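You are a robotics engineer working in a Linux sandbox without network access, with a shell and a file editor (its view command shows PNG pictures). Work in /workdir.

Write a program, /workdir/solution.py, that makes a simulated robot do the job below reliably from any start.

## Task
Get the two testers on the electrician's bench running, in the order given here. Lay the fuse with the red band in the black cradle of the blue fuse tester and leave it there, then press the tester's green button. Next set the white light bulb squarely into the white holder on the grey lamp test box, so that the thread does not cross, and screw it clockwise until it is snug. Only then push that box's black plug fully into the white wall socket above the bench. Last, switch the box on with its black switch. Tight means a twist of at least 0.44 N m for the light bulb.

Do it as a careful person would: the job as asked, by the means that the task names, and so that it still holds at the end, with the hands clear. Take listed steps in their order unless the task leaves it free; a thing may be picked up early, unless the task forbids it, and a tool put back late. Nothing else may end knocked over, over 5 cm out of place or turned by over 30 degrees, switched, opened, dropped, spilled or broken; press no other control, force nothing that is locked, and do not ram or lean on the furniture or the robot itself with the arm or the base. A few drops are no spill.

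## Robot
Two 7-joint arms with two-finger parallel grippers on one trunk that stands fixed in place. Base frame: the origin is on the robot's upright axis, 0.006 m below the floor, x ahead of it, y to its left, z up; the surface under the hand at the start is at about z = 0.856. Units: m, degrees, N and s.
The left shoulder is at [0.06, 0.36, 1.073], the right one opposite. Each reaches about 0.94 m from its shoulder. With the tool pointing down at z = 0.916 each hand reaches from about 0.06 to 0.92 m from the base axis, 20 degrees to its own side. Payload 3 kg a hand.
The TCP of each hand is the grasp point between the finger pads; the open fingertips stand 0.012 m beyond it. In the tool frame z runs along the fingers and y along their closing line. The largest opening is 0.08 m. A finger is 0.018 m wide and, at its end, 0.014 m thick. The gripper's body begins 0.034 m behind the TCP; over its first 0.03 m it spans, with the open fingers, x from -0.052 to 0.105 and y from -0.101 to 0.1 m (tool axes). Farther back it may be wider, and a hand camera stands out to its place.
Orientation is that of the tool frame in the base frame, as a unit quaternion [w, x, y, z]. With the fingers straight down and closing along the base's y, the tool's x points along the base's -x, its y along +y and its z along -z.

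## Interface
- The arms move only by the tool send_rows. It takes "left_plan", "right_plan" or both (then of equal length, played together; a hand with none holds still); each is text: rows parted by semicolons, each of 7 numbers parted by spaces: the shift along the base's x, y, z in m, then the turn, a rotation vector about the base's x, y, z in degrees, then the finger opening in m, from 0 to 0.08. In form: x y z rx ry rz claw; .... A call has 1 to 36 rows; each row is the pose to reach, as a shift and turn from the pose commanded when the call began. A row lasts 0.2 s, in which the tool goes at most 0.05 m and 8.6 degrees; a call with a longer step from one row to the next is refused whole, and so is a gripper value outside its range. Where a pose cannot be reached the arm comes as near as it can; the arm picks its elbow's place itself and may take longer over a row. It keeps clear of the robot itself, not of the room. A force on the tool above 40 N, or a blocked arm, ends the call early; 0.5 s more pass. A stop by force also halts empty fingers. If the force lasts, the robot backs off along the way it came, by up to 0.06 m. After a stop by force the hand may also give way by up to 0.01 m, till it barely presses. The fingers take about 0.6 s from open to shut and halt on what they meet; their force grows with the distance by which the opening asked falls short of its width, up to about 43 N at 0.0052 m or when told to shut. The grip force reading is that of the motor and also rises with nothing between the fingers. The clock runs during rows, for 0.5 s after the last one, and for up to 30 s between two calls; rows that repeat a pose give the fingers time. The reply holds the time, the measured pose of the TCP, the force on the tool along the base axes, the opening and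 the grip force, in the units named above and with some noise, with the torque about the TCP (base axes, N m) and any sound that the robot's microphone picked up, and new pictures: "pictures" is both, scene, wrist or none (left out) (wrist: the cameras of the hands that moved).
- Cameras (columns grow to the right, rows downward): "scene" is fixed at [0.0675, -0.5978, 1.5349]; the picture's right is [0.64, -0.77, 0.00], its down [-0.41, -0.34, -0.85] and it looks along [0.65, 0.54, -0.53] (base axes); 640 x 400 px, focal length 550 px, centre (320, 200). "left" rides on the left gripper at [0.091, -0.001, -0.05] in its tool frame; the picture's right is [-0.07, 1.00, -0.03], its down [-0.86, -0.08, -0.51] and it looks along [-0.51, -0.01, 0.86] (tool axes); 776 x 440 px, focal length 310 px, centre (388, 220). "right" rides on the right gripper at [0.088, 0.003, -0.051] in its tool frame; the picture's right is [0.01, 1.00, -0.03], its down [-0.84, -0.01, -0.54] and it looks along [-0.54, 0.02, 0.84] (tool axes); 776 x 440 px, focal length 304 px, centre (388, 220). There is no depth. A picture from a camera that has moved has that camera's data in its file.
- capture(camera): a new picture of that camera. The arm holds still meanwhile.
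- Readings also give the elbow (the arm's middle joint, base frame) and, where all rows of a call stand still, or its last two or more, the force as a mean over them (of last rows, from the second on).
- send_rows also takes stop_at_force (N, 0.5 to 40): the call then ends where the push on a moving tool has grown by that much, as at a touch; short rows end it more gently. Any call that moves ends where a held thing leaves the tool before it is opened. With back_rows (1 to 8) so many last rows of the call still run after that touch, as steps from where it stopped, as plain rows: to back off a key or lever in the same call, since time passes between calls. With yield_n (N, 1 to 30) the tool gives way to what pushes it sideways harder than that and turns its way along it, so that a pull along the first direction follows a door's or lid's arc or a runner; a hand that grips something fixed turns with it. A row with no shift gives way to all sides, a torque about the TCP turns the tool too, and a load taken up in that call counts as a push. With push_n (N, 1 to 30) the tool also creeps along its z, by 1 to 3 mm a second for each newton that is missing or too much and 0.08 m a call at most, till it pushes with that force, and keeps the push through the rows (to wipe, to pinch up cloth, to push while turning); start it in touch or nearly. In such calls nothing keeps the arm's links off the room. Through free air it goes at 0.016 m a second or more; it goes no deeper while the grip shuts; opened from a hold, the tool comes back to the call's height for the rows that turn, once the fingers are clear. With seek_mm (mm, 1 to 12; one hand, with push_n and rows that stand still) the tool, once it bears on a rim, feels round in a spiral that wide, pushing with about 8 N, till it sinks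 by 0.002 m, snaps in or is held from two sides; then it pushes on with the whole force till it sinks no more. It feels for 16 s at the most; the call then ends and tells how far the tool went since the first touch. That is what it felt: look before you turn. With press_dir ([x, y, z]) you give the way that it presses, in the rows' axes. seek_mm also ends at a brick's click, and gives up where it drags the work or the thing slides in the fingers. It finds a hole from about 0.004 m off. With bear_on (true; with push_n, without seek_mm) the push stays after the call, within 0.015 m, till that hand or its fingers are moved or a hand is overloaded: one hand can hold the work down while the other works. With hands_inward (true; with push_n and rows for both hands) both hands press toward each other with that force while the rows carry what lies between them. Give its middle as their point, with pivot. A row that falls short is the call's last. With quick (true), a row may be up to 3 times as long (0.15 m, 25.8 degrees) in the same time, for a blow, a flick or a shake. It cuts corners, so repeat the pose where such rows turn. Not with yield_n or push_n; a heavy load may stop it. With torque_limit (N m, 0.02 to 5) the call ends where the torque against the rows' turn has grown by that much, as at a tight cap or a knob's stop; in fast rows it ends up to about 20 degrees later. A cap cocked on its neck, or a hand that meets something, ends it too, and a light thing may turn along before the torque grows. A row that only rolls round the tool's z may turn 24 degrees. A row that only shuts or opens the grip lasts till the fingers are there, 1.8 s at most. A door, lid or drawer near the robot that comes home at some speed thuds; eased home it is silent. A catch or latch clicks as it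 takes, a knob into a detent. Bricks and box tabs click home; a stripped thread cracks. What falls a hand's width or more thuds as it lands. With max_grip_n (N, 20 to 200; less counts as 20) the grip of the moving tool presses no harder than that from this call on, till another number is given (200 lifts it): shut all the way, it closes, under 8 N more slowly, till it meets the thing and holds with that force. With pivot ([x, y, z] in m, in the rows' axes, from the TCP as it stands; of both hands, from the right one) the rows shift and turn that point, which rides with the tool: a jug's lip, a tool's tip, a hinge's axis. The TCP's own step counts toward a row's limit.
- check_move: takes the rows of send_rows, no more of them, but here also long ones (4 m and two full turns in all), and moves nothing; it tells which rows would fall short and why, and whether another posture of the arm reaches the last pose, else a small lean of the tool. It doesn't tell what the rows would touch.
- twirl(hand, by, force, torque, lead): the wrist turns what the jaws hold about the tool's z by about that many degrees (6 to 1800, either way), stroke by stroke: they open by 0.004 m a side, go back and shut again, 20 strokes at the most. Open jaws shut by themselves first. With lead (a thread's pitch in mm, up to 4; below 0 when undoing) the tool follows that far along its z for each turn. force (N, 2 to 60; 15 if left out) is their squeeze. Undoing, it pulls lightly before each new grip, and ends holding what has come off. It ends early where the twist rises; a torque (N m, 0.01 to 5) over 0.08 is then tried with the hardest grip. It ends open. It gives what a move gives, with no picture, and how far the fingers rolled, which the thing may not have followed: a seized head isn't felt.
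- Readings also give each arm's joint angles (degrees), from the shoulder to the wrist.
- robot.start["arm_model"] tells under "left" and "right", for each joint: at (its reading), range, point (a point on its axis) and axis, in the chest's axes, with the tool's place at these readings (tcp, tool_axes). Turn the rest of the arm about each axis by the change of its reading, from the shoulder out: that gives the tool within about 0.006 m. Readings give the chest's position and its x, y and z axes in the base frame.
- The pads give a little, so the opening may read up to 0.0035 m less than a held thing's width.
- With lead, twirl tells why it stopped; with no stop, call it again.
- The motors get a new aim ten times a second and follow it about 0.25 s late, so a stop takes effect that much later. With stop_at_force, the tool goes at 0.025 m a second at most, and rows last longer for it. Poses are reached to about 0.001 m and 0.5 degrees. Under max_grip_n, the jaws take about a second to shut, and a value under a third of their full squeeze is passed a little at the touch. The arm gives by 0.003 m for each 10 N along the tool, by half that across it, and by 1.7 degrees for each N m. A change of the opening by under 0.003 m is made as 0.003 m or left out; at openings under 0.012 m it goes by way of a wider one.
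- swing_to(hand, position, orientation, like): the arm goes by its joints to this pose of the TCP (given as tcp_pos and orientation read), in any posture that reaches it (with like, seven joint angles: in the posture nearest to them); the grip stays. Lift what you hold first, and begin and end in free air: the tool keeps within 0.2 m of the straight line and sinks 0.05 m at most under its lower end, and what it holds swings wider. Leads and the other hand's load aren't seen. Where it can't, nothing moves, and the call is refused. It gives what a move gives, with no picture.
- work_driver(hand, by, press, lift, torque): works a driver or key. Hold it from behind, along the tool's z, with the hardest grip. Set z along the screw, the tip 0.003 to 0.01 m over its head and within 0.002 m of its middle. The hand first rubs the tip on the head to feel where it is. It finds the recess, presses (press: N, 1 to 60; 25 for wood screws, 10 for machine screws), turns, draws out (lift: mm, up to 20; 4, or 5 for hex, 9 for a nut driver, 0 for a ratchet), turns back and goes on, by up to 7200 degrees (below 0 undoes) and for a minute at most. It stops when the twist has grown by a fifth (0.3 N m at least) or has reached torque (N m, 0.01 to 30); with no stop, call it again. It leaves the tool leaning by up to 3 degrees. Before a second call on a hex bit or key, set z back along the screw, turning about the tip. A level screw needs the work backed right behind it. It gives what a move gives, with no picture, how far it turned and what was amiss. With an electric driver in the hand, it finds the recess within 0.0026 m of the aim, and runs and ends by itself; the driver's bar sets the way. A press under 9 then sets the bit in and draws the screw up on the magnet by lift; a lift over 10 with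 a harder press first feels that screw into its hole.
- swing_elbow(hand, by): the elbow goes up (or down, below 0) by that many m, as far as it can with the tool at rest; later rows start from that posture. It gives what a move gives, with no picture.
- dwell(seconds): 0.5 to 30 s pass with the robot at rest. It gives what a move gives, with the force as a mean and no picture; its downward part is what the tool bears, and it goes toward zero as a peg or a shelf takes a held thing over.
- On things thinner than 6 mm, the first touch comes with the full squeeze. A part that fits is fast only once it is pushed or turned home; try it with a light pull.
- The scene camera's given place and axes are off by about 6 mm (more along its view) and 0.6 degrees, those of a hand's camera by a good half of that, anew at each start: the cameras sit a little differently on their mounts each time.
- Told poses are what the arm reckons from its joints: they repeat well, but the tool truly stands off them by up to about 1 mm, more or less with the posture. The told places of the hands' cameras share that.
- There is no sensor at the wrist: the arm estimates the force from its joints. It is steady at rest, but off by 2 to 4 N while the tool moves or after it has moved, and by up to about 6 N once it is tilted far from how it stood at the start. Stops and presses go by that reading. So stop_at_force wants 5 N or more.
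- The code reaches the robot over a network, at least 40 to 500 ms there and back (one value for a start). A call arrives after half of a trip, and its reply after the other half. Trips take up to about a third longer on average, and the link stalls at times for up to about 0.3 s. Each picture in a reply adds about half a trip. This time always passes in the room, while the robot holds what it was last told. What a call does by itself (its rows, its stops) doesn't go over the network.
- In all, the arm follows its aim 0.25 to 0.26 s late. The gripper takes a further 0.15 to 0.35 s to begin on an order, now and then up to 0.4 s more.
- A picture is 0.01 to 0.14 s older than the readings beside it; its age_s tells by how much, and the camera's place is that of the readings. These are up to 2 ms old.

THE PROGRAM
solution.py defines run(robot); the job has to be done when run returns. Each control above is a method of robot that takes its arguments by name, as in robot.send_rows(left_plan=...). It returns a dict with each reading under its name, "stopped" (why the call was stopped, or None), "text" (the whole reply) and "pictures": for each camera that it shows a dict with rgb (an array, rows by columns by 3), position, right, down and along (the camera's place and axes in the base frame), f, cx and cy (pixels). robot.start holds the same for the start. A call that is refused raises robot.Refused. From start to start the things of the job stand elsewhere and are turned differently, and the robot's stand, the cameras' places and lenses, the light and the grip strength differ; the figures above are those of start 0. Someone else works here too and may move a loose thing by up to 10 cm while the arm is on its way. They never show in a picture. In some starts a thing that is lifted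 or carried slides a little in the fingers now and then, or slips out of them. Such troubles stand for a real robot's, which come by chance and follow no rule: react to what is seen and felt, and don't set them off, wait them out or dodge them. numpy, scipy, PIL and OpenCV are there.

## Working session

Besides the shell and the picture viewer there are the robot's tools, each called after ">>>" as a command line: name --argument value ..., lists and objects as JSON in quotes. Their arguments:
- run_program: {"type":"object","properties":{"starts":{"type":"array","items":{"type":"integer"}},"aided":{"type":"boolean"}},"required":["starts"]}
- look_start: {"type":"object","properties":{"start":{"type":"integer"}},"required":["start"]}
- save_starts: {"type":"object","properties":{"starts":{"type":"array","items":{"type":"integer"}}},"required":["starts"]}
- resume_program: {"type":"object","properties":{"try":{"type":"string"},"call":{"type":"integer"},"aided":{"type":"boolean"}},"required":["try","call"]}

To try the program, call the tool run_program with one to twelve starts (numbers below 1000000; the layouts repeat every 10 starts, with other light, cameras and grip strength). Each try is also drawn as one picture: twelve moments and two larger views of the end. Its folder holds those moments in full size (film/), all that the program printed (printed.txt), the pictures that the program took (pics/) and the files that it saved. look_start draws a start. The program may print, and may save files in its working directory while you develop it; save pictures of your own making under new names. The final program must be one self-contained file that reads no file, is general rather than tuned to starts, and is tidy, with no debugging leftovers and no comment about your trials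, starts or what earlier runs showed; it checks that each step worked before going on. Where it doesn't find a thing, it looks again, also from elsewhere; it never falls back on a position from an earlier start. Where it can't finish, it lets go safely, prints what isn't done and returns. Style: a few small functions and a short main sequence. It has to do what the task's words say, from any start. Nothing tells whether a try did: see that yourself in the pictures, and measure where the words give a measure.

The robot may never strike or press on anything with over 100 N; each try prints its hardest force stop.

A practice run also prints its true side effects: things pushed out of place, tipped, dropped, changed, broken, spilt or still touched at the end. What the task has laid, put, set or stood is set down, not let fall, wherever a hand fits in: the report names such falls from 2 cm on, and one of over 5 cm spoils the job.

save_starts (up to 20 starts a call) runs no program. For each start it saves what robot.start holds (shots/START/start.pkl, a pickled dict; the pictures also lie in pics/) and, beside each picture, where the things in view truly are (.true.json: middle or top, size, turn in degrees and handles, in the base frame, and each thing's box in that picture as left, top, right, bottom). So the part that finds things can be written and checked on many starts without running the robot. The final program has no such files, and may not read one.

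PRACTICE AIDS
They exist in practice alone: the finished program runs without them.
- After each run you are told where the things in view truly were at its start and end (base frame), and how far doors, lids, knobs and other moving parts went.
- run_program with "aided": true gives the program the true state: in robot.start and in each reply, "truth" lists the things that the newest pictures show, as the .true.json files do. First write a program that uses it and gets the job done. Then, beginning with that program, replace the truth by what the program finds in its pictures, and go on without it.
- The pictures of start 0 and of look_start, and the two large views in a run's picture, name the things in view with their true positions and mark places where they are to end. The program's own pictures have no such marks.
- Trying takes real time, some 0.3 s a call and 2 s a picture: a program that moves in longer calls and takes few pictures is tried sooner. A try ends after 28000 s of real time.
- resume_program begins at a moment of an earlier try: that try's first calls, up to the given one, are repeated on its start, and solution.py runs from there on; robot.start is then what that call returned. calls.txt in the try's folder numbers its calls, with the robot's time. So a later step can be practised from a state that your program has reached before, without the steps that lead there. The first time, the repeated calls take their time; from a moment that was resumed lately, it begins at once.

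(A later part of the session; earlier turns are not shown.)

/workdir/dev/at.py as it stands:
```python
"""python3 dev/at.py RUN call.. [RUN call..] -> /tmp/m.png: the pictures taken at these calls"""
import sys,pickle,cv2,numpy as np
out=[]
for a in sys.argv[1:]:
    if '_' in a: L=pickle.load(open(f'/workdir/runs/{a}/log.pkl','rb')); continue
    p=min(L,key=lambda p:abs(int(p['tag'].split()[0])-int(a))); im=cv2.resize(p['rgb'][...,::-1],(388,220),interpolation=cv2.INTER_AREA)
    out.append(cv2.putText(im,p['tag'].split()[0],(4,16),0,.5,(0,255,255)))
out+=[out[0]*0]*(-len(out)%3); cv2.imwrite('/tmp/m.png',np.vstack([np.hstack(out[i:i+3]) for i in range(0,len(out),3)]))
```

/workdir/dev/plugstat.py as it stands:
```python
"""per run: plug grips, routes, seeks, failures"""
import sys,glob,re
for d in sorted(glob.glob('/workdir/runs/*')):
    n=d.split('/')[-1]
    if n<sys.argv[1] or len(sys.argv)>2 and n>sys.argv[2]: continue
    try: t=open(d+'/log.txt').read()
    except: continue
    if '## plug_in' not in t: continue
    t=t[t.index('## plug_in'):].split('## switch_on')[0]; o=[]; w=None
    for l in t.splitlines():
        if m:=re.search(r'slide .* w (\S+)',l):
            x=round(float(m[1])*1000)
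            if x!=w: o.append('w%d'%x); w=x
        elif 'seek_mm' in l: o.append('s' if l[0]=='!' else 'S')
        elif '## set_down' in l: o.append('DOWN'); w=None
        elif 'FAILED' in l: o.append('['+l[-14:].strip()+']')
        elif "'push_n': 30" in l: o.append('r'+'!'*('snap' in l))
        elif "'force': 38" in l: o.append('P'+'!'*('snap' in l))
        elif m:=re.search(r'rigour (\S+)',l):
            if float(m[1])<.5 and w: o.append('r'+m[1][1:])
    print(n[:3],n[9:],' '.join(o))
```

>>> run_program --starts '[132,138,133,134,135,139,141,146]' --aided true

```text
start 132: the program ran to its end; ended at 449 s after 239 calls; force stops 1, the hardest at 44 N; side effects: none; picture: runs/070_start132/film.png
truly, at the start (base frame, m): red fuse middle [0.366, 0.012, 0.868], turned -167.0 degrees; fuse cradle top [0.525, 0.158, 0.901], turned -90.0 degrees; fuse test button middle [0.61, 0.112, 0.905], slid to -0.0 (shut 0.0, open 0.004); lamp test box middle [0.674, -0.438, 0.907], turned -178.0 degrees; lamp test box plug middle [0.743, -0.711, 0.881], turned -141.0 degrees; lamp test box socket middle [0.872, -0.539, 1.029], turned -96.0 degrees; lamp test switch middle [0.621, -0.357, 0.889], turned to -0.0 degrees (shut 0.0, open 50.0); earths drawer middle [0.803, -0.331, 1.381], slid to 0.0254 (shut 0.0, open 0.128); saddles drawer middle [0.828, -0.334, 1.316], slid to -0.0 (shut 0.0, open 0.128); earths packet middle [0.825, -0.334, 1.379], turned -92.0 degrees; markers drawer middle [0.828, -0.334, 1.251], slid to -0.0 (shut 0.0, open 0.128); clips drawer middle [0.828, -0.334, 1.446], slid to 0.0 (shut 0.0, open 0.128); crimps drawer middle [0.813, -0.232, 1.316], slid to 0.0251 (shut 0.0, open 0.128); crimps packet middle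 [0.816, -0.232, 1.314], turned -96.0 degrees
truly, at the end (base frame, m): red fuse middle [0.526, 0.153, 0.91], turned -89.0 degrees; fuse cradle top [0.525, 0.158, 0.901], turned -90.0 degrees; fuse test button middle [0.61, 0.112, 0.905], slid to -0.0 (shut 0.0, open 0.004); lamp test box middle [0.7, -0.437, 0.907], turned -165.0 degrees; lamp test box plug middle [0.859, -0.538, 1.029], turned -96.0 degrees; lamp test box socket middle [0.872, -0.539, 1.029], turned -96.0 degrees; lamp test switch middle [0.63, -0.371, 0.9], turned to 50.0 degrees (shut 0.0, open 50.0); double socket plate middle [0.39, -0.389, 0.873], turned -95.0 degrees; double socket plate middle [0.391, -0.388, 0.864], turned -98.0 degrees; double socket plate middle [0.493, -0.395, 0.873], turned -91.0 degrees; double socket plate middle [0.491, -0.394, 0.864], turned -95.0 degrees; single back box middle [0.393, -0.224, 0.877], turned -89.0 degrees; cable connector middle [0.398, -0.626, 0.869], turned -6.0 degrees; voltage pen middle [0.547, 0.366, 0.868], turned -86.0 degrees; cable connector middle [0.438, -0.632, 0.869], turned -64.0 degrees; single back box middle [0.491, -0.236, 0.877], turned -98.0 degrees
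truly, parts that move: fuse test button slides from 0 (shut) to 4 (open) mm: -0 at the start, -0 to 2.5 on the way, -0 at the end; lamp test switch turns from 0 (shut) to 50 (open) degrees: -0 at the start, -0 to 50 on the way, 50 at the end; earths drawer slides from 0 (shut) to 128 (open) mm: 25.4 at the start, 25.4 to 25.4 on the way, 25.4 at the end; saddles drawer slides from 0 (shut) to 128 (open) mm: -0 at the start, -0 to -0 on the way, -0 at the end; markers drawer slides from 0 (shut) to 128 (open) mm: -0 at the start, -0 to -0 on the way, -0 at the end; clips drawer slides from 0 (shut) to 128 (open) mm: 0 at the start, 0 to 0 on the way, 0 at the end; crimps drawer slides from 0 (shut) to 128 (open) mm: 25.1 at the start, 25.1 to 25.1 on the way, 25.1 at the end; lock rings drawer slides from 0 (shut) to 128 (open) mm: 0 at the start, 0 to 0 on the way, 0 at the end

start 138: the program ran to its end; ended at 595 s after 247 calls; force stops 1, the hardest at 52 N; side effects: none; picture: runs/070_start138/film.png
truly, at the start (base frame, m): red fuse middle [0.394, 0.106, 0.853], turned -7.0 degrees; fuse cradle top [0.51, 0.194, 0.886], turned -90.0 degrees; fuse test button middle [0.595, 0.148, 0.89], slid to -0.0 (shut 0.0, open 0.004); lamp test box middle [0.782, -0.413, 0.892], turned 8.0 degrees; lamp test box plug middle [0.891, -0.282, 0.866], turned 113.0 degrees; lamp test box socket middle [0.922, -0.467, 1.014], turned -92.0 degrees; lamp test switch middle [0.842, -0.488, 0.874], turned to -0.0 degrees (shut 0.0, open 50.0); caps drawer middle [0.875, 0.035, 1.302], slid to -0.0 (shut 0.0, open 0.128); blanks drawer middle [0.875, 0.035, 1.367], slid to 0.0 (shut 0.0, open 0.128); buttons drawer middle [0.853, 0.136, 1.237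], slid to 0.0251 (shut 0.0, open 0.128); spares drawer middle [0.871, -0.065, 1.302], slid to -0.0 (shut 0.0, open 0.128); buttons packet middle [0.856, 0.135, 1.234], turned -92.0 degrees; couplers drawer middle [0.875, 0.035, 1.237], slid to 0.0 (shut 0.0, open 0.128); pins drawer middle [0.871, -0.065, 1.367], slid to 0.0 (shut 0.0, open 0.128); crimps drawer middle [0.843, -0.164, 1.302], slid to 0.025 (shut 0.0, open 0.128); bushes drawer middle [0.871, -0.065, 1.237], slid to 0.0 (shut 0.0, open 0.128)
truly, at the end (base frame, m): red fuse middle [0.512, 0.198, 0.895], turned 91.0 degrees; fuse cradle top [0.51, 0.194, 0.886], turned -90.0 degrees; fuse test button middle [0.595, 0.148, 0.89], slid to -0.0 (shut 0.0, open 0.004); lamp test box middle [0.78, -0.413, 0.892], turned 8.0 degrees; lamp test box plug middle [0.826, -0.229, 0.862], turned 72.0 degrees; lamp test box socket middle [0.922, -0.467, 1.014], turned -92.0 degrees; double socket plate middle [0.431, -0.349, 0.858], turned -91.0 degrees; double socket plate middle [0.432, -0.348, 0.849], turned -94.0 degrees; double socket plate middle [0.531, -0.353, 0.858], turned -90.0 degrees; cable connector middle [0.454, -0.585, 0.854], turned -2.0 degrees; double socket plate middle [0.529, -0.351, 0.849], turned -94.0 degrees
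truly, parts that move: fuse test button slides from 0 (shut) to 4 (open) mm: -0 at the start, -0 to 3.6 on the way, -0 at the end; lamp test switch turns from 0 (shut) to 50 (open) degrees: -0 at the start, -0 to -0 on the way, -0 at the end; caps drawer slides from 0 (shut) to 128 (open) mm: -0 at the start, -0 to -0 on the way, -0 at the end; blanks drawer slides from 0 (shut) to 128 (open) mm: 0 at the start, 0 to 0 on the way, 0 at the end; buttons drawer slides from 0 (shut) to 128 (open) mm: 25.1 at the start, 25.1 to 25.1 on the way, 25.1 at the end; spares drawer slides from 0 (shut) to 128 (open) mm: -0 at the start, -0 to -0 on the way, -0 at the end; couplers drawer slides from 0 (shut) to 128 (open) mm: 0 at the start, 0 to 0 on the way, 0 at the end; pins drawer slides from 0 (shut) to 128 (open) mm: 0 at the start, 0 to 0 on the way, 0 at the end
Not done, as the right hand finds no clear way: plug in, switch on

start 133: the program ran to its end; ended at 559 s after 262 calls; force stops 0; side effects: none; picture: runs/070_start133/film.png
truly, at the start (base frame, m): red fuse middle [0.606, 0.096, 0.862], turned -105.0 degrees; fuse cradle top [0.445, 0.2, 0.895], turned -95.0 degrees; fuse test button middle [0.526, 0.148, 0.899], slid to -0.0 (shut 0.0, open 0.004); lamp test box middle [0.717, -0.268, 0.901], turned -4.0 degrees; lamp test box plug middle [0.797, -0.393, 0.874], turned 113.0 degrees; lamp test box socket middle [0.835, -0.462, 1.023], turned -93.0 degrees; lamp test switch middle [0.761, -0.353, 0.882], turned to -0.0 degrees (shut 0.0, open 50.0); markers drawer middle [0.757, -0.257, 1.245], slid to 0.0254 (shut 0.0, open 0.128); couplers drawer middle [0.8, 0.041, 1.245], slid to 0.0 (shut 0.0, open 0.128); saddles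 drawer middle [0.782, -0.258, 1.31], slid to -0.0 (shut 0.0, open 0.128); bushes drawer middle [0.794, -0.059, 1.245], slid to 0.0 (shut 0.0, open 0.128); buttons drawer middle [0.805, 0.141, 1.245], slid to 0.0 (shut 0.0, open 0.128); lock rings drawer middle [0.788, -0.159, 1.245], slid to 0.0 (shut 0.0, open 0.128); labels drawer middle [0.811, 0.241, 1.245], slid to -0.0 (shut 0.0, open 0.128); light bulb middle [0.577, -0.065, 0.907], turned -3.0 degrees
truly, at the end (base frame, m): red fuse middle [0.445, 0.202, 0.903], turned -94.0 degrees; fuse cradle top [0.445, 0.2, 0.895], turned -95.0 degrees; fuse test button middle [0.526, 0.148, 0.899], slid to -0.0 (shut 0.0, open 0.004); lamp test box middle [0.707, -0.254, 0.901], turned -9.0 degrees; lamp test box plug middle [0.822, -0.461, 1.023], turned -93.0 degrees; lamp test box socket middle [0.835, -0.462, 1.023], turned -93.0 degrees; lamp test switch middle [0.743, -0.344, 0.894], turned to 50.0 degrees (shut 0.0, open 50.0); double socket plate middle [0.347, -0.332, 0.867], turned -92.0 degrees; double socket plate middle [0.348, -0.331, 0.858], turned -95.0 degrees; double socket plate middle [0.458, -0.345, 0.867], turned -97.0 degrees; voltage pen middle [0.471, 0.429, 0.862], turned -83.0 degrees; cable connector middle [0.365, -0.569, 0.863], turned -3.0 degrees; double socket plate middle [0.457, -0.344, 0.858], turned -100.0 degrees; cable connector middle [0.405, -0.573, 0.863], turned -62.0 degrees; connectors bin middle [0.402, -0.617, 0.888], turned -93.0 degrees; cable connector middle [0.339, -0.611, 0.863], turned 95.0 degrees
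truly, parts that move: fuse test button slides from 0 (shut) to 4 (open) mm: -0 at the start, -0 to 3.1 on the way, -0 at the end; lamp test switch turns from 0 (shut) to 50 (open) degrees: -0 at the start, -0 to 50 on the way, 50 at the end; markers drawer slides from 0 (shut) to 128 (open) mm: 25.4 at the start, 25.4 to 25.4 on the way, 25.4 at the end; couplers drawer slides from 0 (shut) to 128 (open) mm: 0 at the start, 0 to 0 on the way, 0 at the end; saddles drawer slides from 0 (shut) to 128 (open) mm: -0 at the start, -0 to -0 on the way, -0 at the end; bushes drawer slides from 0 (shut) to 128 (open) mm: 0 at the start, 0 to 0 on the way, 0 at the end; buttons drawer slides from 0 (shut) to 128 (open) mm: 0 at the start, 0 to 0 on the way, 0 at the end; lock rings drawer slides from 0 (shut) to 128 (open) mm: 0 at the start, 0 to 0 on the way, 0 at the end

start 134: the program ran to its end; ended at 521 s after 265 calls; force stops 0; side effects: none; picture: runs/070_start134/film.png
truly, at the start (base frame, m): red fuse middle [0.409, 0.076, 0.855], turned -133.0 degrees; fuse cradle top [0.48, 0.271, 0.887], turned -85.0 degrees; fuse test button middle [0.568, 0.233, 0.891], slid to -0.0 (shut 0.0, open 0.004); lamp test box middle [0.839, -0.032, 0.893], turned -136.0 degrees; lamp test box plug middle [0.922, -0.267, 0.866], turned 19.0 degrees; lamp test box socket middle [0.964, -0.326, 1.016], turned -85.0 degrees; lamp test switch middle [0.746, -0.007, 0.875], turned to -0.0 degrees (shut 0.0, open 50.0); lugs packet middle [0.796, 0.362, 1.366], turned -89.0 degrees; sleeving drawer middle [0.822, 0.264, 1.433], slid to 0.0252 (shut 0.0, open 0.128); sleeving packet middle [0.825, 0.264, 1.431], turned -85.0 degrees; grommets packet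 middle [0.796, 0.362, 1.431], turned -89.0 degrees; lugs drawer middle [0.813, 0.363, 1.368], slid to 0.0253 (shut 0.0, open 0.128); chocs drawer middle [0.847, 0.266, 1.368], slid to 0.0 (shut 0.0, open 0.128); tails drawer middle [0.847, 0.266, 1.303], slid to 0.0 (shut 0.0, open 0.128); blanks drawer middle [0.856, 0.166, 1.368], slid to 0.0 (shut 0.0, open 0.128); caps drawer middle [0.856, 0.166, 1.303], slid to -0.0 (shut 0.0, open 0.128)
truly, at the end (base frame, m): red fuse middle [0.486, 0.274, 0.896], turned 94.0 degrees; fuse cradle top [0.48, 0.271, 0.887], turned -85.0 degrees; fuse test button middle [0.568, 0.233, 0.891], slid to -0.0 (shut 0.0, open 0.004); lamp test box middle [0.838, -0.034, 0.893], turned -136.0 degrees; lamp test box plug middle [0.951, -0.327, 1.016], turned -85.0 degrees; lamp test box socket middle [0.964, -0.326, 1.016], turned -85.0 degrees; lamp test switch middle [0.744, -0.01, 0.887], turned to 50.0 degrees (shut 0.0, open 50.0); voltage pen middle [0.474, 0.502, 0.855], turned -75.0 degrees; double socket plate middle [0.462, -0.269, 0.859], turned -84.0 degrees; cable connector middle [0.515, -0.5, 0.856], turned 5.0 degrees; cable connector middle [0.495, -0.546, 0.856], turned 104.0 degrees; double socket plate middle [0.463, -0.268, 0.85], turned -87.0 degrees; fuse tester middle [0.52, 0.274, 0.872], turned -85.0 degrees
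truly, parts that move: fuse test button slides from 0 (shut) to 4 (open) mm: -0 at the start, -0 to 3.5 on the way, -0 at the end; lamp test switch turns from 0 (shut) to 50 (open) degrees: -0 at the start, -0 to 50 on the way, 50 at the end; sleeving drawer slides from 0 (shut) to 128 (open) mm: 25.2 at the start, 25.2 to 25.2 on the way, 25.2 at the end; lugs drawer slides from 0 (shut) to 128 (open) mm: 25.3 at the start, 25.3 to 25.3 on the way, 25.3 at the end; chocs drawer slides from 0 (shut) to 128 (open) mm: 0 at the start, 0 to 0 on the way, 0 at the end; tails drawer slides from 0 (shut) to 128 (open) mm: 0 at the start, 0 to 0 on the way, 0 at the end; blanks drawer slides from 0 (shut) to 128 (open) mm: 0 at the start, 0 to 0 on the way, 0 at the end; caps drawer slides from 0 (shut) to 128 (open) mm: -0 at the start, -0 to -0 on the way, -0 at the end

start 135: the program ran to its end; ended at 458 s after 250 calls; force stops 0; side effects: none; picture: runs/070_start135/film.png
truly, at the start (base frame, m): red fuse middle [0.367, 0.266, 0.862], turned 153.0 degrees; fuse cradle top [0.466, 0.235, 0.894], turned -95.0 degrees; fuse test button middle [0.547, 0.183, 0.898], slid to -0.0 (shut 0.0, open 0.004); lamp test box middle [0.649, -0.277, 0.9], turned -48.0 degrees; lamp test box plug middle [0.598, -0.545, 0.874], turned 48.0 degrees; lamp test box socket middle [0.835, -0.441, 1.023], turned -94.0 degrees; lamp test switch middle [0.621, -0.369, 0.882], turned to -0.0 degrees (shut 0.0, open 50.0); markers drawer middle [0.784, -0.237, 1.245], slid to -0.0 (shut 0.0, open 0.128); lock rings drawer middle [0.791, -0.137, 1.245], slid to 0.0 (shut 0.0, open 0.128); spares drawer middle [0.772, -0.036, 1.31], slid to 0.0255 (shut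 0.0, open 0.128); bushes packet middle [0.756, -0.035, 1.243], turned -98.0 degrees; chocs drawer middle [0.787, 0.164, 1.375], slid to 0.0253 (shut 0.0, open 0.128); cable connector middle [0.793, 0.179, 1.366], turned -1.0 degrees; bushes drawer middle [0.773, -0.036, 1.245], slid to 0.0251 (shut 0.0, open 0.128); caps drawer middle [0.805, 0.062, 1.31], slid to -0.0 (shut 0.0, open 0.128); buttons drawer middle [0.786, 0.164, 1.245], slid to 0.0254 (shut 0.0, open 0.128)
truly, at the end (base frame, m): red fuse middle [0.468, 0.23, 0.903], turned 89.0 degrees; fuse cradle top [0.467, 0.235, 0.894], turned -95.0 degrees; fuse test button middle [0.548, 0.183, 0.899], slid to -0.0 (shut 0.0, open 0.004); lamp test box middle [0.648, -0.276, 0.9], turned -48.0 degrees; lamp test box plug middle [0.821, -0.44, 1.023], turned -94.0 degrees; lamp test box socket middle [0.835, -0.441, 1.023], turned -94.0 degrees; lamp test switch middle [0.62, -0.368, 0.894], turned to 50.0 degrees (shut 0.0, open 50.0); double socket plate middle [0.348, -0.306, 0.866], turned -93.0 degrees; cable connector middle [0.363, -0.542, 0.863], turned -4.0 degrees; double socket plate middle [0.349, -0.305, 0.857], turned -96.0 degrees; double socket plate middle [0.446, -0.323, 0.866], turned -93.0 degrees; cable connector middle [0.403, -0.548, 0.863], turned -63.0 degrees; voltage pen middle [0.481, 0.453, 0.862], turned -84.0 degrees; double socket plate middle [0.445, -0.321, 0.857], turned -96.0 degrees; connectors bin middle [0.4, -0.591, 0.888], turned -94.0 degrees; cable connector middle [0.337, -0.585, 0.863], turned 95.0 degrees
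truly, parts that move: fuse test button slides from 0 (shut) to 4 (open) mm: -0 at the start, -0 to 2.8 on the way, -0 at the end; lamp test switch turns from 0 (shut) to 50 (open) degrees: -0 at the start, -0 to 50 on the way, 50 at the end; markers drawer slides from 0 (shut) to 128 (open) mm: -0 at the start, -0 to -0 on the way, -0 at the end; lock rings drawer slides from 0 (shut) to 128 (open) mm: 0 at the start, 0 to 0 on the way, 0 at the end; spares drawer slides from 0 (shut) to 128 (open) mm: 25.5 at the start, 25.5 to 25.5 on the way, 25.5 at the end; chocs drawer slides from 0 (shut) to 128 (open) mm: 25.3 at the start, 25.3 to 25.3 on the way, 25.3 at the end; bushes drawer slides from 0 (shut) to 128 (open) mm: 25.1 at the start, 25.1 to 25.1 on the way, 25.1 at the end; caps drawer slides from 0 (shut) to 128 (open) mm: -0 at the start, -0 to -0 on the way, -0 at the end

start 139: the program ran to its end; ended at 419 s after 231 calls; force stops 0; side effects: none; picture: runs/070_start139/film.png
truly, at the start (base frame, m): red fuse middle [0.589, 0.103, 0.868], turned -26.0 degrees; fuse cradle top [0.441, 0.286, 0.901], turned -83.0 degrees; fuse test button middle [0.531, 0.252, 0.905], slid to -0.0 (shut 0.0, open 0.004); lamp test box middle [0.723, -0.178, 0.907], turned -80.0 degrees; lamp test box plug middle [0.903, -0.432, 0.881], turned 161.0 degrees; lamp test box socket middle [0.946, -0.306, 1.029], turned -84.0 degrees; lamp test switch middle [0.65, -0.242, 0.888], turned to -0.0 degrees (shut 0.0, open 50.0); tails drawer middle [0.79, 0.28, 1.316], slid to 0.0252 (shut 0.0, open 0.128); tails packet middle [0.793, 0.28, 1.314], turned -84.0 degrees; sleeving drawer middle [0.79, 0.28, 1.446], slid to 0.0253 (shut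 0.0, open 0.128); sleeving packet middle [0.793, 0.28, 1.444], turned -84.0 degrees; blanks drawer middle [0.826, 0.184, 1.381], slid to 0.0 (shut 0.0, open 0.128); caps drawer middle [0.826, 0.184, 1.316], slid to -0.0 (shut 0.0, open 0.128); chocs drawer middle [0.815, 0.283, 1.381], slid to 0.0 (shut 0.0, open 0.128); ferrules drawer middle [0.826, 0.184, 1.446], slid to -0.0 (shut 0.0, open 0.128); couplers drawer middle [0.826, 0.184, 1.251], slid to 0.0 (shut 0.0, open 0.128)
truly, at the end (base frame, m): red fuse middle [0.441, 0.287, 0.909], turned -82.0 degrees; fuse cradle top [0.441, 0.286, 0.901], turned -83.0 degrees; fuse test button middle [0.531, 0.252, 0.905], slid to -0.0 (shut 0.0, open 0.004); lamp test box middle [0.722, -0.178, 0.907], turned -80.0 degrees; lamp test box plug middle [0.933, -0.308, 1.029], turned -84.0 degrees; lamp test box socket middle [0.946, -0.306, 1.029], turned -84.0 degrees; lamp test switch middle [0.649, -0.241, 0.9], turned to 50.0 degrees (shut 0.0, open 50.0); fuse tester middle [0.481, 0.291, 0.885], turned -83.0 degrees; cable connector middle [0.501, -0.491, 0.869], turned 6.0 degrees; double socket plate middle [0.443, -0.261, 0.873], turned -82.0 degrees; cable connector middle [0.483, -0.537, 0.869], turned 105.0 degrees; double socket plate middle [0.444, -0.26, 0.864], turned -86.0 degrees; cable connector middle [0.542, -0.489, 0.869], turned -52.0 degrees; connectors bin middle [0.546, -0.532, 0.894], turned -84.0 degrees; cable connector middle [0.53, -0.526, 0.869], turned 73.0 degrees; cable connector middle [0.479, -0.589, 0.869], turned -169.0 degrees
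truly, parts that move: fuse test button slides from 0 (shut) to 4 (open) mm: -0 at the start, -0 to 2.8 on the way, -0 at the end; lamp test switch turns from 0 (shut) to 50 (open) degrees: -0 at the start, -0 to 50 on the way, 50 at the end; tails drawer slides from 0 (shut) to 128 (open) mm: 25.2 at the start, 25.2 to 25.2 on the way, 25.2 at the end; sleeving drawer slides from 0 (shut) to 128 (open) mm: 25.3 at the start, 25.3 to 25.3 on the way, 25.3 at the end; blanks drawer slides from 0 (shut) to 128 (open) mm: 0 at the start, 0 to 0 on the way, 0 at the end; caps drawer slides from 0 (shut) to 128 (open) mm: -0 at the start, -0 to -0 on the way, -0 at the end; chocs drawer slides from 0 (shut) to 128 (open) mm: 0 at the start, 0 to 0 on the way, 0 at the end; ferrules drawer slides from 0 (shut) to 128 (open) mm: -0 at the start, -0 to -0 on the way, -0 at the end

start 141: the program ran to its end; ended at 477 s after 254 calls; force stops 0; side effects: none; picture: runs/070_start141/film.png
truly, at the start (base frame, m): red fuse middle [0.589, 0.087, 0.862], turned 59.0 degrees; fuse cradle top [0.456, 0.27, 0.895], turned -94.0 degrees; fuse test button middle [0.537, 0.218, 0.899], slid to -0.0 (shut 0.0, open 0.004); lamp test box middle [0.752, -0.11, 0.901], turned -107.0 degrees; lamp test box plug middle [0.821, -0.34, 0.875], turned -61.0 degrees; lamp test box socket middle [0.857, -0.409, 1.023], turned -92.0 degrees; lamp test switch middle [0.659, -0.135, 0.883], turned to -0.0 degrees (shut 0.0, open 50.0); caps drawer middle [0.783, 0.094, 1.31], slid to 0.0253 (shut 0.0, open 0.128); caps packet middle [0.806, 0.093, 1.308], turned -88.0 degrees; blanks drawer middle [0.809, 0.093, 1.375], slid to 0.0 (shut 0.0, open 0.128);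 spares drawer middle [0.805, -0.007, 1.31], slid to -0.0 (shut 0.0, open 0.128); bushes packet middle [0.797, -0.007, 1.243], turned -94.0 degrees; couplers drawer middle [0.809, 0.093, 1.245], slid to -0.0 (shut 0.0, open 0.128); bushes drawer middle [0.805, -0.007, 1.245], slid to 0.0 (shut 0.0, open 0.128); crimps drawer middle [0.777, -0.106, 1.31], slid to 0.0252 (shut 0.0, open 0.128); tails drawer middle [0.812, 0.193, 1.31], slid to 0.0 (shut 0.0, open 0.128)
truly, at the end (base frame, m): red fuse middle [0.458, 0.267, 0.904], turned 86.0 degrees; fuse cradle top [0.456, 0.269, 0.895], turned -94.0 degrees; fuse test button middle [0.538, 0.218, 0.899], slid to -0.0 (shut 0.0, open 0.004); lamp test box middle [0.751, -0.109, 0.901], turned -106.0 degrees; lamp test box plug middle [0.842, -0.408, 1.023], turned -92.0 degrees; lamp test box socket middle [0.857, -0.409, 1.023], turned -92.0 degrees; lamp test switch middle [0.658, -0.134, 0.894], turned to 50.0 degrees (shut 0.0, open 50.0); cable connector middle [0.39, -0.527, 0.863], turned -2.0 degrees; double socket plate middle [0.366, -0.291, 0.867], turned -91.0 degrees; cable connector middle [0.43, -0.531, 0.863], turned -61.0 degrees; double socket plate middle [0.367, -0.291, 0.858], turned -94.0 degrees; cable connector middle [0.365, -0.571, 0.863], turned 97.0 degrees; connectors bin middle [0.428, -0.575, 0.888], turned -92.0 degrees; cable connector middle [0.413, -0.566, 0.863], turned 65.0 degrees; double socket plate middle [0.466, -0.295, 0.867], turned -90.0 degrees; cable connector middle [0.473, -0.546, 0.863], turned 166.0 degrees
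truly, parts that move: fuse test button slides from 0 (shut) to 4 (open) mm: -0 at the start, -0 to 3.3 on the way, -0 at the end; lamp test switch turns from 0 (shut) to 50 (open) degrees: -0 at the start, -0 to 50 on the way, 50 at the end; caps drawer slides from 0 (shut) to 128 (open) mm: 25.3 at the start, 25.3 to 25.3 on the way, 25.3 at the end; blanks drawer slides from 0 (shut) to 128 (open) mm: 0 at the start, 0 to 0 on the way, 0 at the end; spares drawer slides from 0 (shut) to 128 (open) mm: -0 at the start, -0 to -0 on the way, -0 at the end; couplers drawer slides from 0 (shut) to 128 (open) mm: -0 at the start, -0 to -0 on the way, -0 at the end; bushes drawer slides from 0 (shut) to 128 (open) mm: 0 at the start, 0 to 0 on the way, 0 at the end; crimps drawer slides from 0 (shut) to 128 (open) mm: 25.2 at the start, 25.2 to 25.2 on the way, 25.2 at the end

start 146: the program ran to its end; ended at 496 s after 252 calls; force stops 0; side effects: none; picture: runs/070_start146/film.png
truly, at the start (base frame, m): red fuse middle [0.531, 0.064, 0.868], turned 69.0 degrees; fuse cradle top [0.406, 0.227, 0.9], turned -95.0 degrees; fuse test button middle [0.486, 0.174, 0.904], slid to -0.0 (shut 0.0, open 0.004); lamp test box middle [0.674, -0.305, 0.906], turned 0.0 degrees; lamp test box plug middle [0.707, -0.44, 0.88], turned -90.0 degrees; lamp test box socket middle [0.8, -0.43, 1.029], turned -92.0 degrees; lamp test switch middle [0.724, -0.387, 0.888], turned to -0.0 degrees (shut 0.0, open 50.0); caps drawer middle [0.728, 0.073, 1.316], slid to 0.0251 (shut 0.0, open 0.128); pins packet middle [0.707, -0.027, 1.379], turned -96.0 degrees; blanks drawer middle [0.728, 0.073, 1.381], slid to 0.0251 (shut 0.0, open 0.128); pins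 drawer middle [0.724, -0.027, 1.381], slid to 0.0252 (shut 0.0, open 0.128); buttons drawer middle [0.731, 0.172, 1.251], slid to 0.0254 (shut 0.0, open 0.128); couplers drawer middle [0.753, 0.072, 1.251], slid to -0.0 (shut 0.0, open 0.128); blanks packet middle [0.75, 0.072, 1.379], turned -88.0 degrees; buttons packet middle [0.734, 0.172, 1.249], turned -92.0 degrees; ferrules drawer middle [0.728, 0.073, 1.446], slid to 0.025 (shut 0.0, open 0.128)
truly, at the end (base frame, m): red fuse middle [0.407, 0.229, 0.909], turned 87.0 degrees; fuse cradle top [0.406, 0.227, 0.9], turned -95.0 degrees; fuse test button middle [0.487, 0.174, 0.905], slid to -0.0 (shut 0.0, open 0.004); lamp test box middle [0.658, -0.306, 0.906], turned -13.0 degrees; lamp test box plug middle [0.786, -0.43, 1.029], turned -91.0 degrees; lamp test box socket middle [0.8, -0.43, 1.029], turned -92.0 degrees; lamp test switch middle [0.688, -0.397, 0.9], turned to 49.9 degrees (shut 0.0, open 50.0); voltage pen middle [0.415, 0.452, 0.868], turned -82.0 degrees; double socket plate middle [0.309, -0.312, 0.872], turned -91.0 degrees; light bulb middle [0.619, -0.297, 0.984], turned 16.0 degrees; double socket plate middle [0.409, -0.316, 0.872], turned -90.0 degrees; cable connector middle [0.332, -0.548, 0.869], turned -2.0 degrees; double socket plate middle [0.31, -0.311, 0.863], turned -94.0 degrees; labels packet middle [0.717, 0.273, 1.249], turned -96.0 degrees; cable connector middle [0.373, -0.552, 0.869], turned -61.0 degrees; double socket plate middle [0.407, -0.314, 0.863], turned -94.0 degrees
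truly, parts that move: fuse test button slides from 0 (shut) to 4 (open) mm: -0 at the start, -0 to 2.9 on the way, -0 at the end; lamp test switch turns from 0 (shut) to 50 (open) degrees: -0 at the start, -0 to 49.9 on the way, 49.9 at the end; caps drawer slides from 0 (shut) to 128 (open) mm: 25.1 at the start, 25.1 to 25.1 on the way, 25.1 at the end; blanks drawer slides from 0 (shut) to 128 (open) mm: 25.1 at the start, 25.1 to 25.1 on the way, 25.1 at the end; pins drawer slides from 0 (shut) to 128 (open) mm: 25.2 at the start, 25.2 to 25.2 on the way, 25.2 at the end; buttons drawer slides from 0 (shut) to 128 (open) mm: 25.4 at the start, 25.4 to 25.4 on the way, 25.4 at the end; couplers drawer slides from 0 (shut) to 128 (open) mm: -0 at the start, -0 to -0 on the way, -0 at the end; ferrules drawer slides from 0 (shut) to 128 (open) mm: 25 at the start, 25 to 25 on the way, 25 at the end
```

```bash
cd /workdir && A='## plug_in' W=140 dev/lg 070_start138 '^[!]|FAILED|chose|slide|route|fit plug|held' | head -50; echo; A='## plug_in' W=140 dev/lg 069_start138 '^[!]|FAILED|chose|slide|route|fit plug|held' | head -16; python3 dev/plugstat.py 070 | cut -c1-200
```

```text
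=== 070_start138
# route 2712 rigour 0.48 6
#28 [154] fit plug sup 0.71 ev 172 err [-0.4 0.5 -1.4] yaw 113 tilt 1.3 (true 113 2)
#29 [154] fit plug sup 0.71 ev 171 err [-0.4 0.5 -1.4] yaw 113 tilt 1.3 (true 113 2)
# chose cost 5.5 13/41/0.6 -> -2/50/-0.8 gap 7 13 open 0.050
#31 [163] held plug sup 0.49 ev 15 err [0.7 -0.7 0.3] yaw 116 tilt 10.4 (true 114 6)
# slide [-0.3 2.9 0.4] [-7.1 -0. -9.7] w 0.0361
# chose cost 0.0 -2/50/-0.8 -> -2/50/-0.8 gap 13 open 0.046
# chose cost 0.0 -2/50/-0.8 -> -2/50/-0.8 gap 13 open 0.046
# route 2960 rigour 0.48 12
!177 swing_to r t 391.6 [0.8529, -0.4645, 1.0703] F [0.0, -1.4, 0.4] M [0.07, 0.28, 0.21] w 0.0362 dq 4.4 stopped (right hand): the force on
#! FAILED the right arm was stopped on its way
#32 [179] held plug sup 0.55 ev 20 err [1. 2.1 -0.1] yaw -97 tilt 96.6 (true -101 97)
# slide [-0.4 0.2 0.6] [-0.1 0.1 0.] w 0.0362
# chose cost 0.8 38/40/0.6 -> 38/40/0.6 gap 11 open 0.046
# chose cost 0.8 38/40/0.6 -> 38/40/0.6 gap 11 open 0.046
# route 5115 rigour 0.29 10
#33 [192] held plug sup 0.52 ev 18 err [1.4 -0.5 -1.2] yaw 128 tilt 0.2 (true 127 4)
# slide [0.3 0. 0.5] [0.2 0.1 -0.2] w 0.0359
!193 r t 432.8 [0.8436, -0.2144, 0.8873] F [-1.8, -3.0, 2.2] M [0.34, -0.36, 0.16] w 0.0359 {'force': 6} 
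#34 [205] fit plug sup 0.71 ev 133 err [0.2 0.5 -1.3] yaw 71 tilt 70.0 (true 72 70)
#35 [205] fit plug sup 0.71 ev 133 err [0.2 0.5 -1.3] yaw 72 tilt 69.9 (true 72 70)
#! FAILED the right hand finds no clear way
#36 [213] fit plug sup 0.81 ev 158 err [-0.2 0.9 -0.8] yaw 75 tilt 69.8 (true 72 70)
#37 [213] fit plug sup 0.81 ev 158 err [-0.2 0.9 -0.8] yaw 75 tilt 69.8 (true 72 70)
#! FAILED the right hand finds no clear way
#38 [219] fit plug sup 0.74 ev 139 err [0.2 0.8 -1.1] yaw 72 tilt 70.0 (true 72 70)
#39 [219] fit plug sup 0.73 ev 138 err [0.2 0.8 -1.1] yaw 72 tilt 70.0 (true 72 70)
#! FAILED the right hand finds no clear way
#40 [226] fit plug sup 0.80 ev 156 err [0. 0.9 -1.2] yaw 75 tilt 69.6 (true 72 70)
#41 [226] fit plug sup 0.80 ev 156 err [0. 0.9 -1.2] yaw 75 tilt 69.6 (true 72 70)
#! FAILED the right hand finds no clear way
#42 [232] fit plug sup 0.72 ev 139 err [-0. 0.9 -1.] yaw 73 tilt 69.5 (true 72 70)
#43 [232] fit plug sup 0.72 ev 139 err [-0. 0.9 -1.] yaw 73 tilt 69.5 (true 72 70)
#! FAILED the right hand finds no clear way
#44 [239] fit plug sup 0.79 ev 153 err [-0. 1.1 -1.] yaw 75 tilt 69.8 (true 72 70)
#45 [239] fit plug sup 0.79 ev 153 err [-0. 1.1 -1.] yaw 75 tilt 69.8 (true 72 70)
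#! FAILED the right hand finds no clear way
#46 [245] fit plug sup 0.73 ev 138 err [0.3 0.6 -1.2] yaw 72 tilt 70.0 (true 72 70)
#47 [245] fit plug sup 0.73 ev 138 err [0.3 0.6 -1.2] yaw 72 tilt 70.0 (true 72 70)
#! FAILED the right hand finds no clear way

=== 069_start138
# route 2683 rigour 0.48 6
#36 [176] fit plug sup 0.73 ev 181 err [-0.4 0.5 -2.] yaw 113 tilt 1.1 (true 113 1)
#37 [176] fit plug sup 0.73 ev 180 err [-0.4 0.4 -2.] yaw 113 tilt 1.0 (true 113 1)
# chose cost 5.5 14/41/0.6 -> -2/50/-0.8 gap 6 14 open 0.050
#39 [185] held plug sup 0.51 ev 17 err [0.6 -0.3 0.3] yaw 116 tilt 10.7 (true 115 6)
# slide [-0.4 2.5 0.4] [-7. 0.1 -9.9] w 0.0362
# chose cost 0.0 -2/50/-0.8 -> -2/50/-0.8 gap 14 open 0.046
# chose cost 0.0 -2/50/-0.8 -> -2/50/-0.8 gap 14 open 0.046
# route 3006 rigour 0.48 13
#40 [201] held plug sup 0.55 ev 20 err [0.8 1.9 -0.] yaw -91 tilt 90.1 (true -96 92)
# slide [0.2 0.5 0.9] [-0.3 0.2 0.3] w 0.0362
#41 [202] held plug sup 0.57 ev 22 err [1.1 1.9 -0.] yaw -91 tilt 89.9 (true -96 92)
# slide [-0.3 -0. 0.2] [0.1 0.2 -0.2] w 0.0362
!204 r t 433.6 [0.8763, -0.4642, 1.0011] F [2.1, -1.4, -0.1] M [-0.08, -0.01, 0.25] w 0.0357 {'force': 6} 
!205 r t 441.5 [0.8813, -0.4651, 1.0013] F [-1.5, -3.0, 1.9] M [-0.09, 0.13, 0.27] w 0.0356 {'push_n': 12, 'seek_mm': 6} 
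070 132 w40 s r r
070 133 w36 s r!
070 134 w54 DOWN w54 s r!
070 135 w36 s r!
070 138 w36 r.48 [ped on its way] r.29 DOWN [s no clear way] [s no clear way] [s no clear way] [s no clear way] [s no clear way] [s no clear way] [s no clear way]
070 139 w37 w36 s r!
070 141 w36 s r r!
070 146 w36 w35 s r!
```

```bash
cd /workdir && grep -E '^.?1(6[4-9]|7[0-9]) ' runs/070_start138/log.txt | cut -c1-260 | head -20; grep -E '^ *1(7[3-8])\b' runs/070_start138/calls.txt | cut -c1-330; python3 dev/at.py 070_start138 163 179 192 205
```

```text
.164 swing_to r t 373.1 [0.8712, -0.2797, 0.9278] F [0.2, -1.6, -1.5] M [-0.04, 0.04, 0.21] w 0.0361 q [39, 55, -41, 83, 61, 21, 96] dq 0.3   
.165 swing_to r t 374.6 [0.8347, -0.277, 0.9549] F [-0.5, -1.6, -1.9] M [-0.03, 0.02, 0.08] w 0.0361 q [46, 49, -45, 94, 45, 17, 82] dq 1.5   
.166 swing_to r t 376.1 [0.8218, -0.2624, 0.9726] F [0.7, -1.8, -1.4] M [-0.15, -0.1, 0.18] w 0.0362 q [48, 44, -45, 98, 26, 18, 75] dq 1.0   
.167 swing_to r t 377.6 [0.8058, -0.2525, 0.985] F [0.6, -2.1, -0.8] M [-0.09, 0.09, 0.11] w 0.0362 q [51, 41, -46, 101, 9, 18, 65] dq 0.2   
.168 swing_to r t 379.0 [0.788, -0.2443, 0.9953] F [1.4, -2.8, -2.8] M [-0.06, -0.1, 0.43] w 0.0362 q [53, 37, -48, 105, -8, 20, 56] dq 0.4   
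.169 swing_to r t 380.6 [0.8118, -0.2687, 0.9965] F [-1.2, -2.8, -1.7] M [0.04, -0.11, 0.35] w 0.0362 q [39, 35, -37, 103, -20, 11, 52] dq 1.0   
.170 swing_to r t 382.1 [0.8296, -0.2869, 1.0174] F [0.1, -1.9, -1.9] M [-0.09, -0.1, 0.39] w 0.0362 q [25, 32, -26, 102, -32, 3, 48] dq 1.4   
.171 swing_to r t 383.4 [0.833, -0.3632, 1.0233] F [1.0, -0.7, -1.9] M [-0.02, 0.04, 0.15] w 0.0362 q [19, 32, -25, 102, -33, 2, 53] dq 1.6   
.172 swing_to r t 384.6 [0.8363, -0.3913, 1.039] F [-0.6, -0.7, -1.8] M [-0.09, 0.09, 0.08] w 0.0362 q [16, 31, -24, 102, -32, 0, 62] dq 1.1   
.173 swing_to r t 385.9 [0.8447, -0.4056, 1.0799] F [-1.0, -0.6, -2.1] M [-0.23, -0.06, 0.17] w 0.0362 q [11, 29, -20, 100, -30, -2, 59] dq 4.7   
.174 swing_to r t 387.1 [0.843, -0.4286, 1.096] F [0.6, -0.9, -2.8] M [0.11, 0.03, 0.34] w 0.0362 q [4, 27, -16, 99, -39, -1, 56] dq 1.9   
.175 swing_to r t 388.8 [0.8244, -0.4401, 1.102] F [-1.2, -1.2, -3.0] M [0.02, -0.03, 0.19] w 0.0362 q [-16, 26, 3, 102, -50, -13, 63] dq 8.3   
.176 swing_to r t 390.2 [0.8428, -0.4546, 1.1003] F [-0.9, -1.4, -2.3] M [-0.1, -0.07, 0.27] w 0.0362 q [-25, 30, 13, 96, -55, -8, 55] dq 8.0   
!177 swing_to r t 391.6 [0.8529, -0.4645, 1.0703] F [0.0, -1.4, 0.4] M [0.07, 0.28, 0.21] w 0.0362 q [-32, 36, 21, 92, -61, -3, 52] dq 4.4   stopped (right hand): the force on the tool passed its limit at 52 N (the readings are from after the stop); the comman
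.178 send_rows r t 393.2 [0.8524, -0.4644, 1.0697] F [0.2, -0.5, -0.9] M [-0.07, 0.18, 0.17] w 0.0362 q [-31, 35, 21, 92, -61, -3, 52]    
.179 picture 41
173 385.9 s swing_to
174 387.1 s swing_to
175 388.8 s swing_to
176 390.2 s swing_to
177 391.6 s swing_to
178 393.2 s send_rows
```

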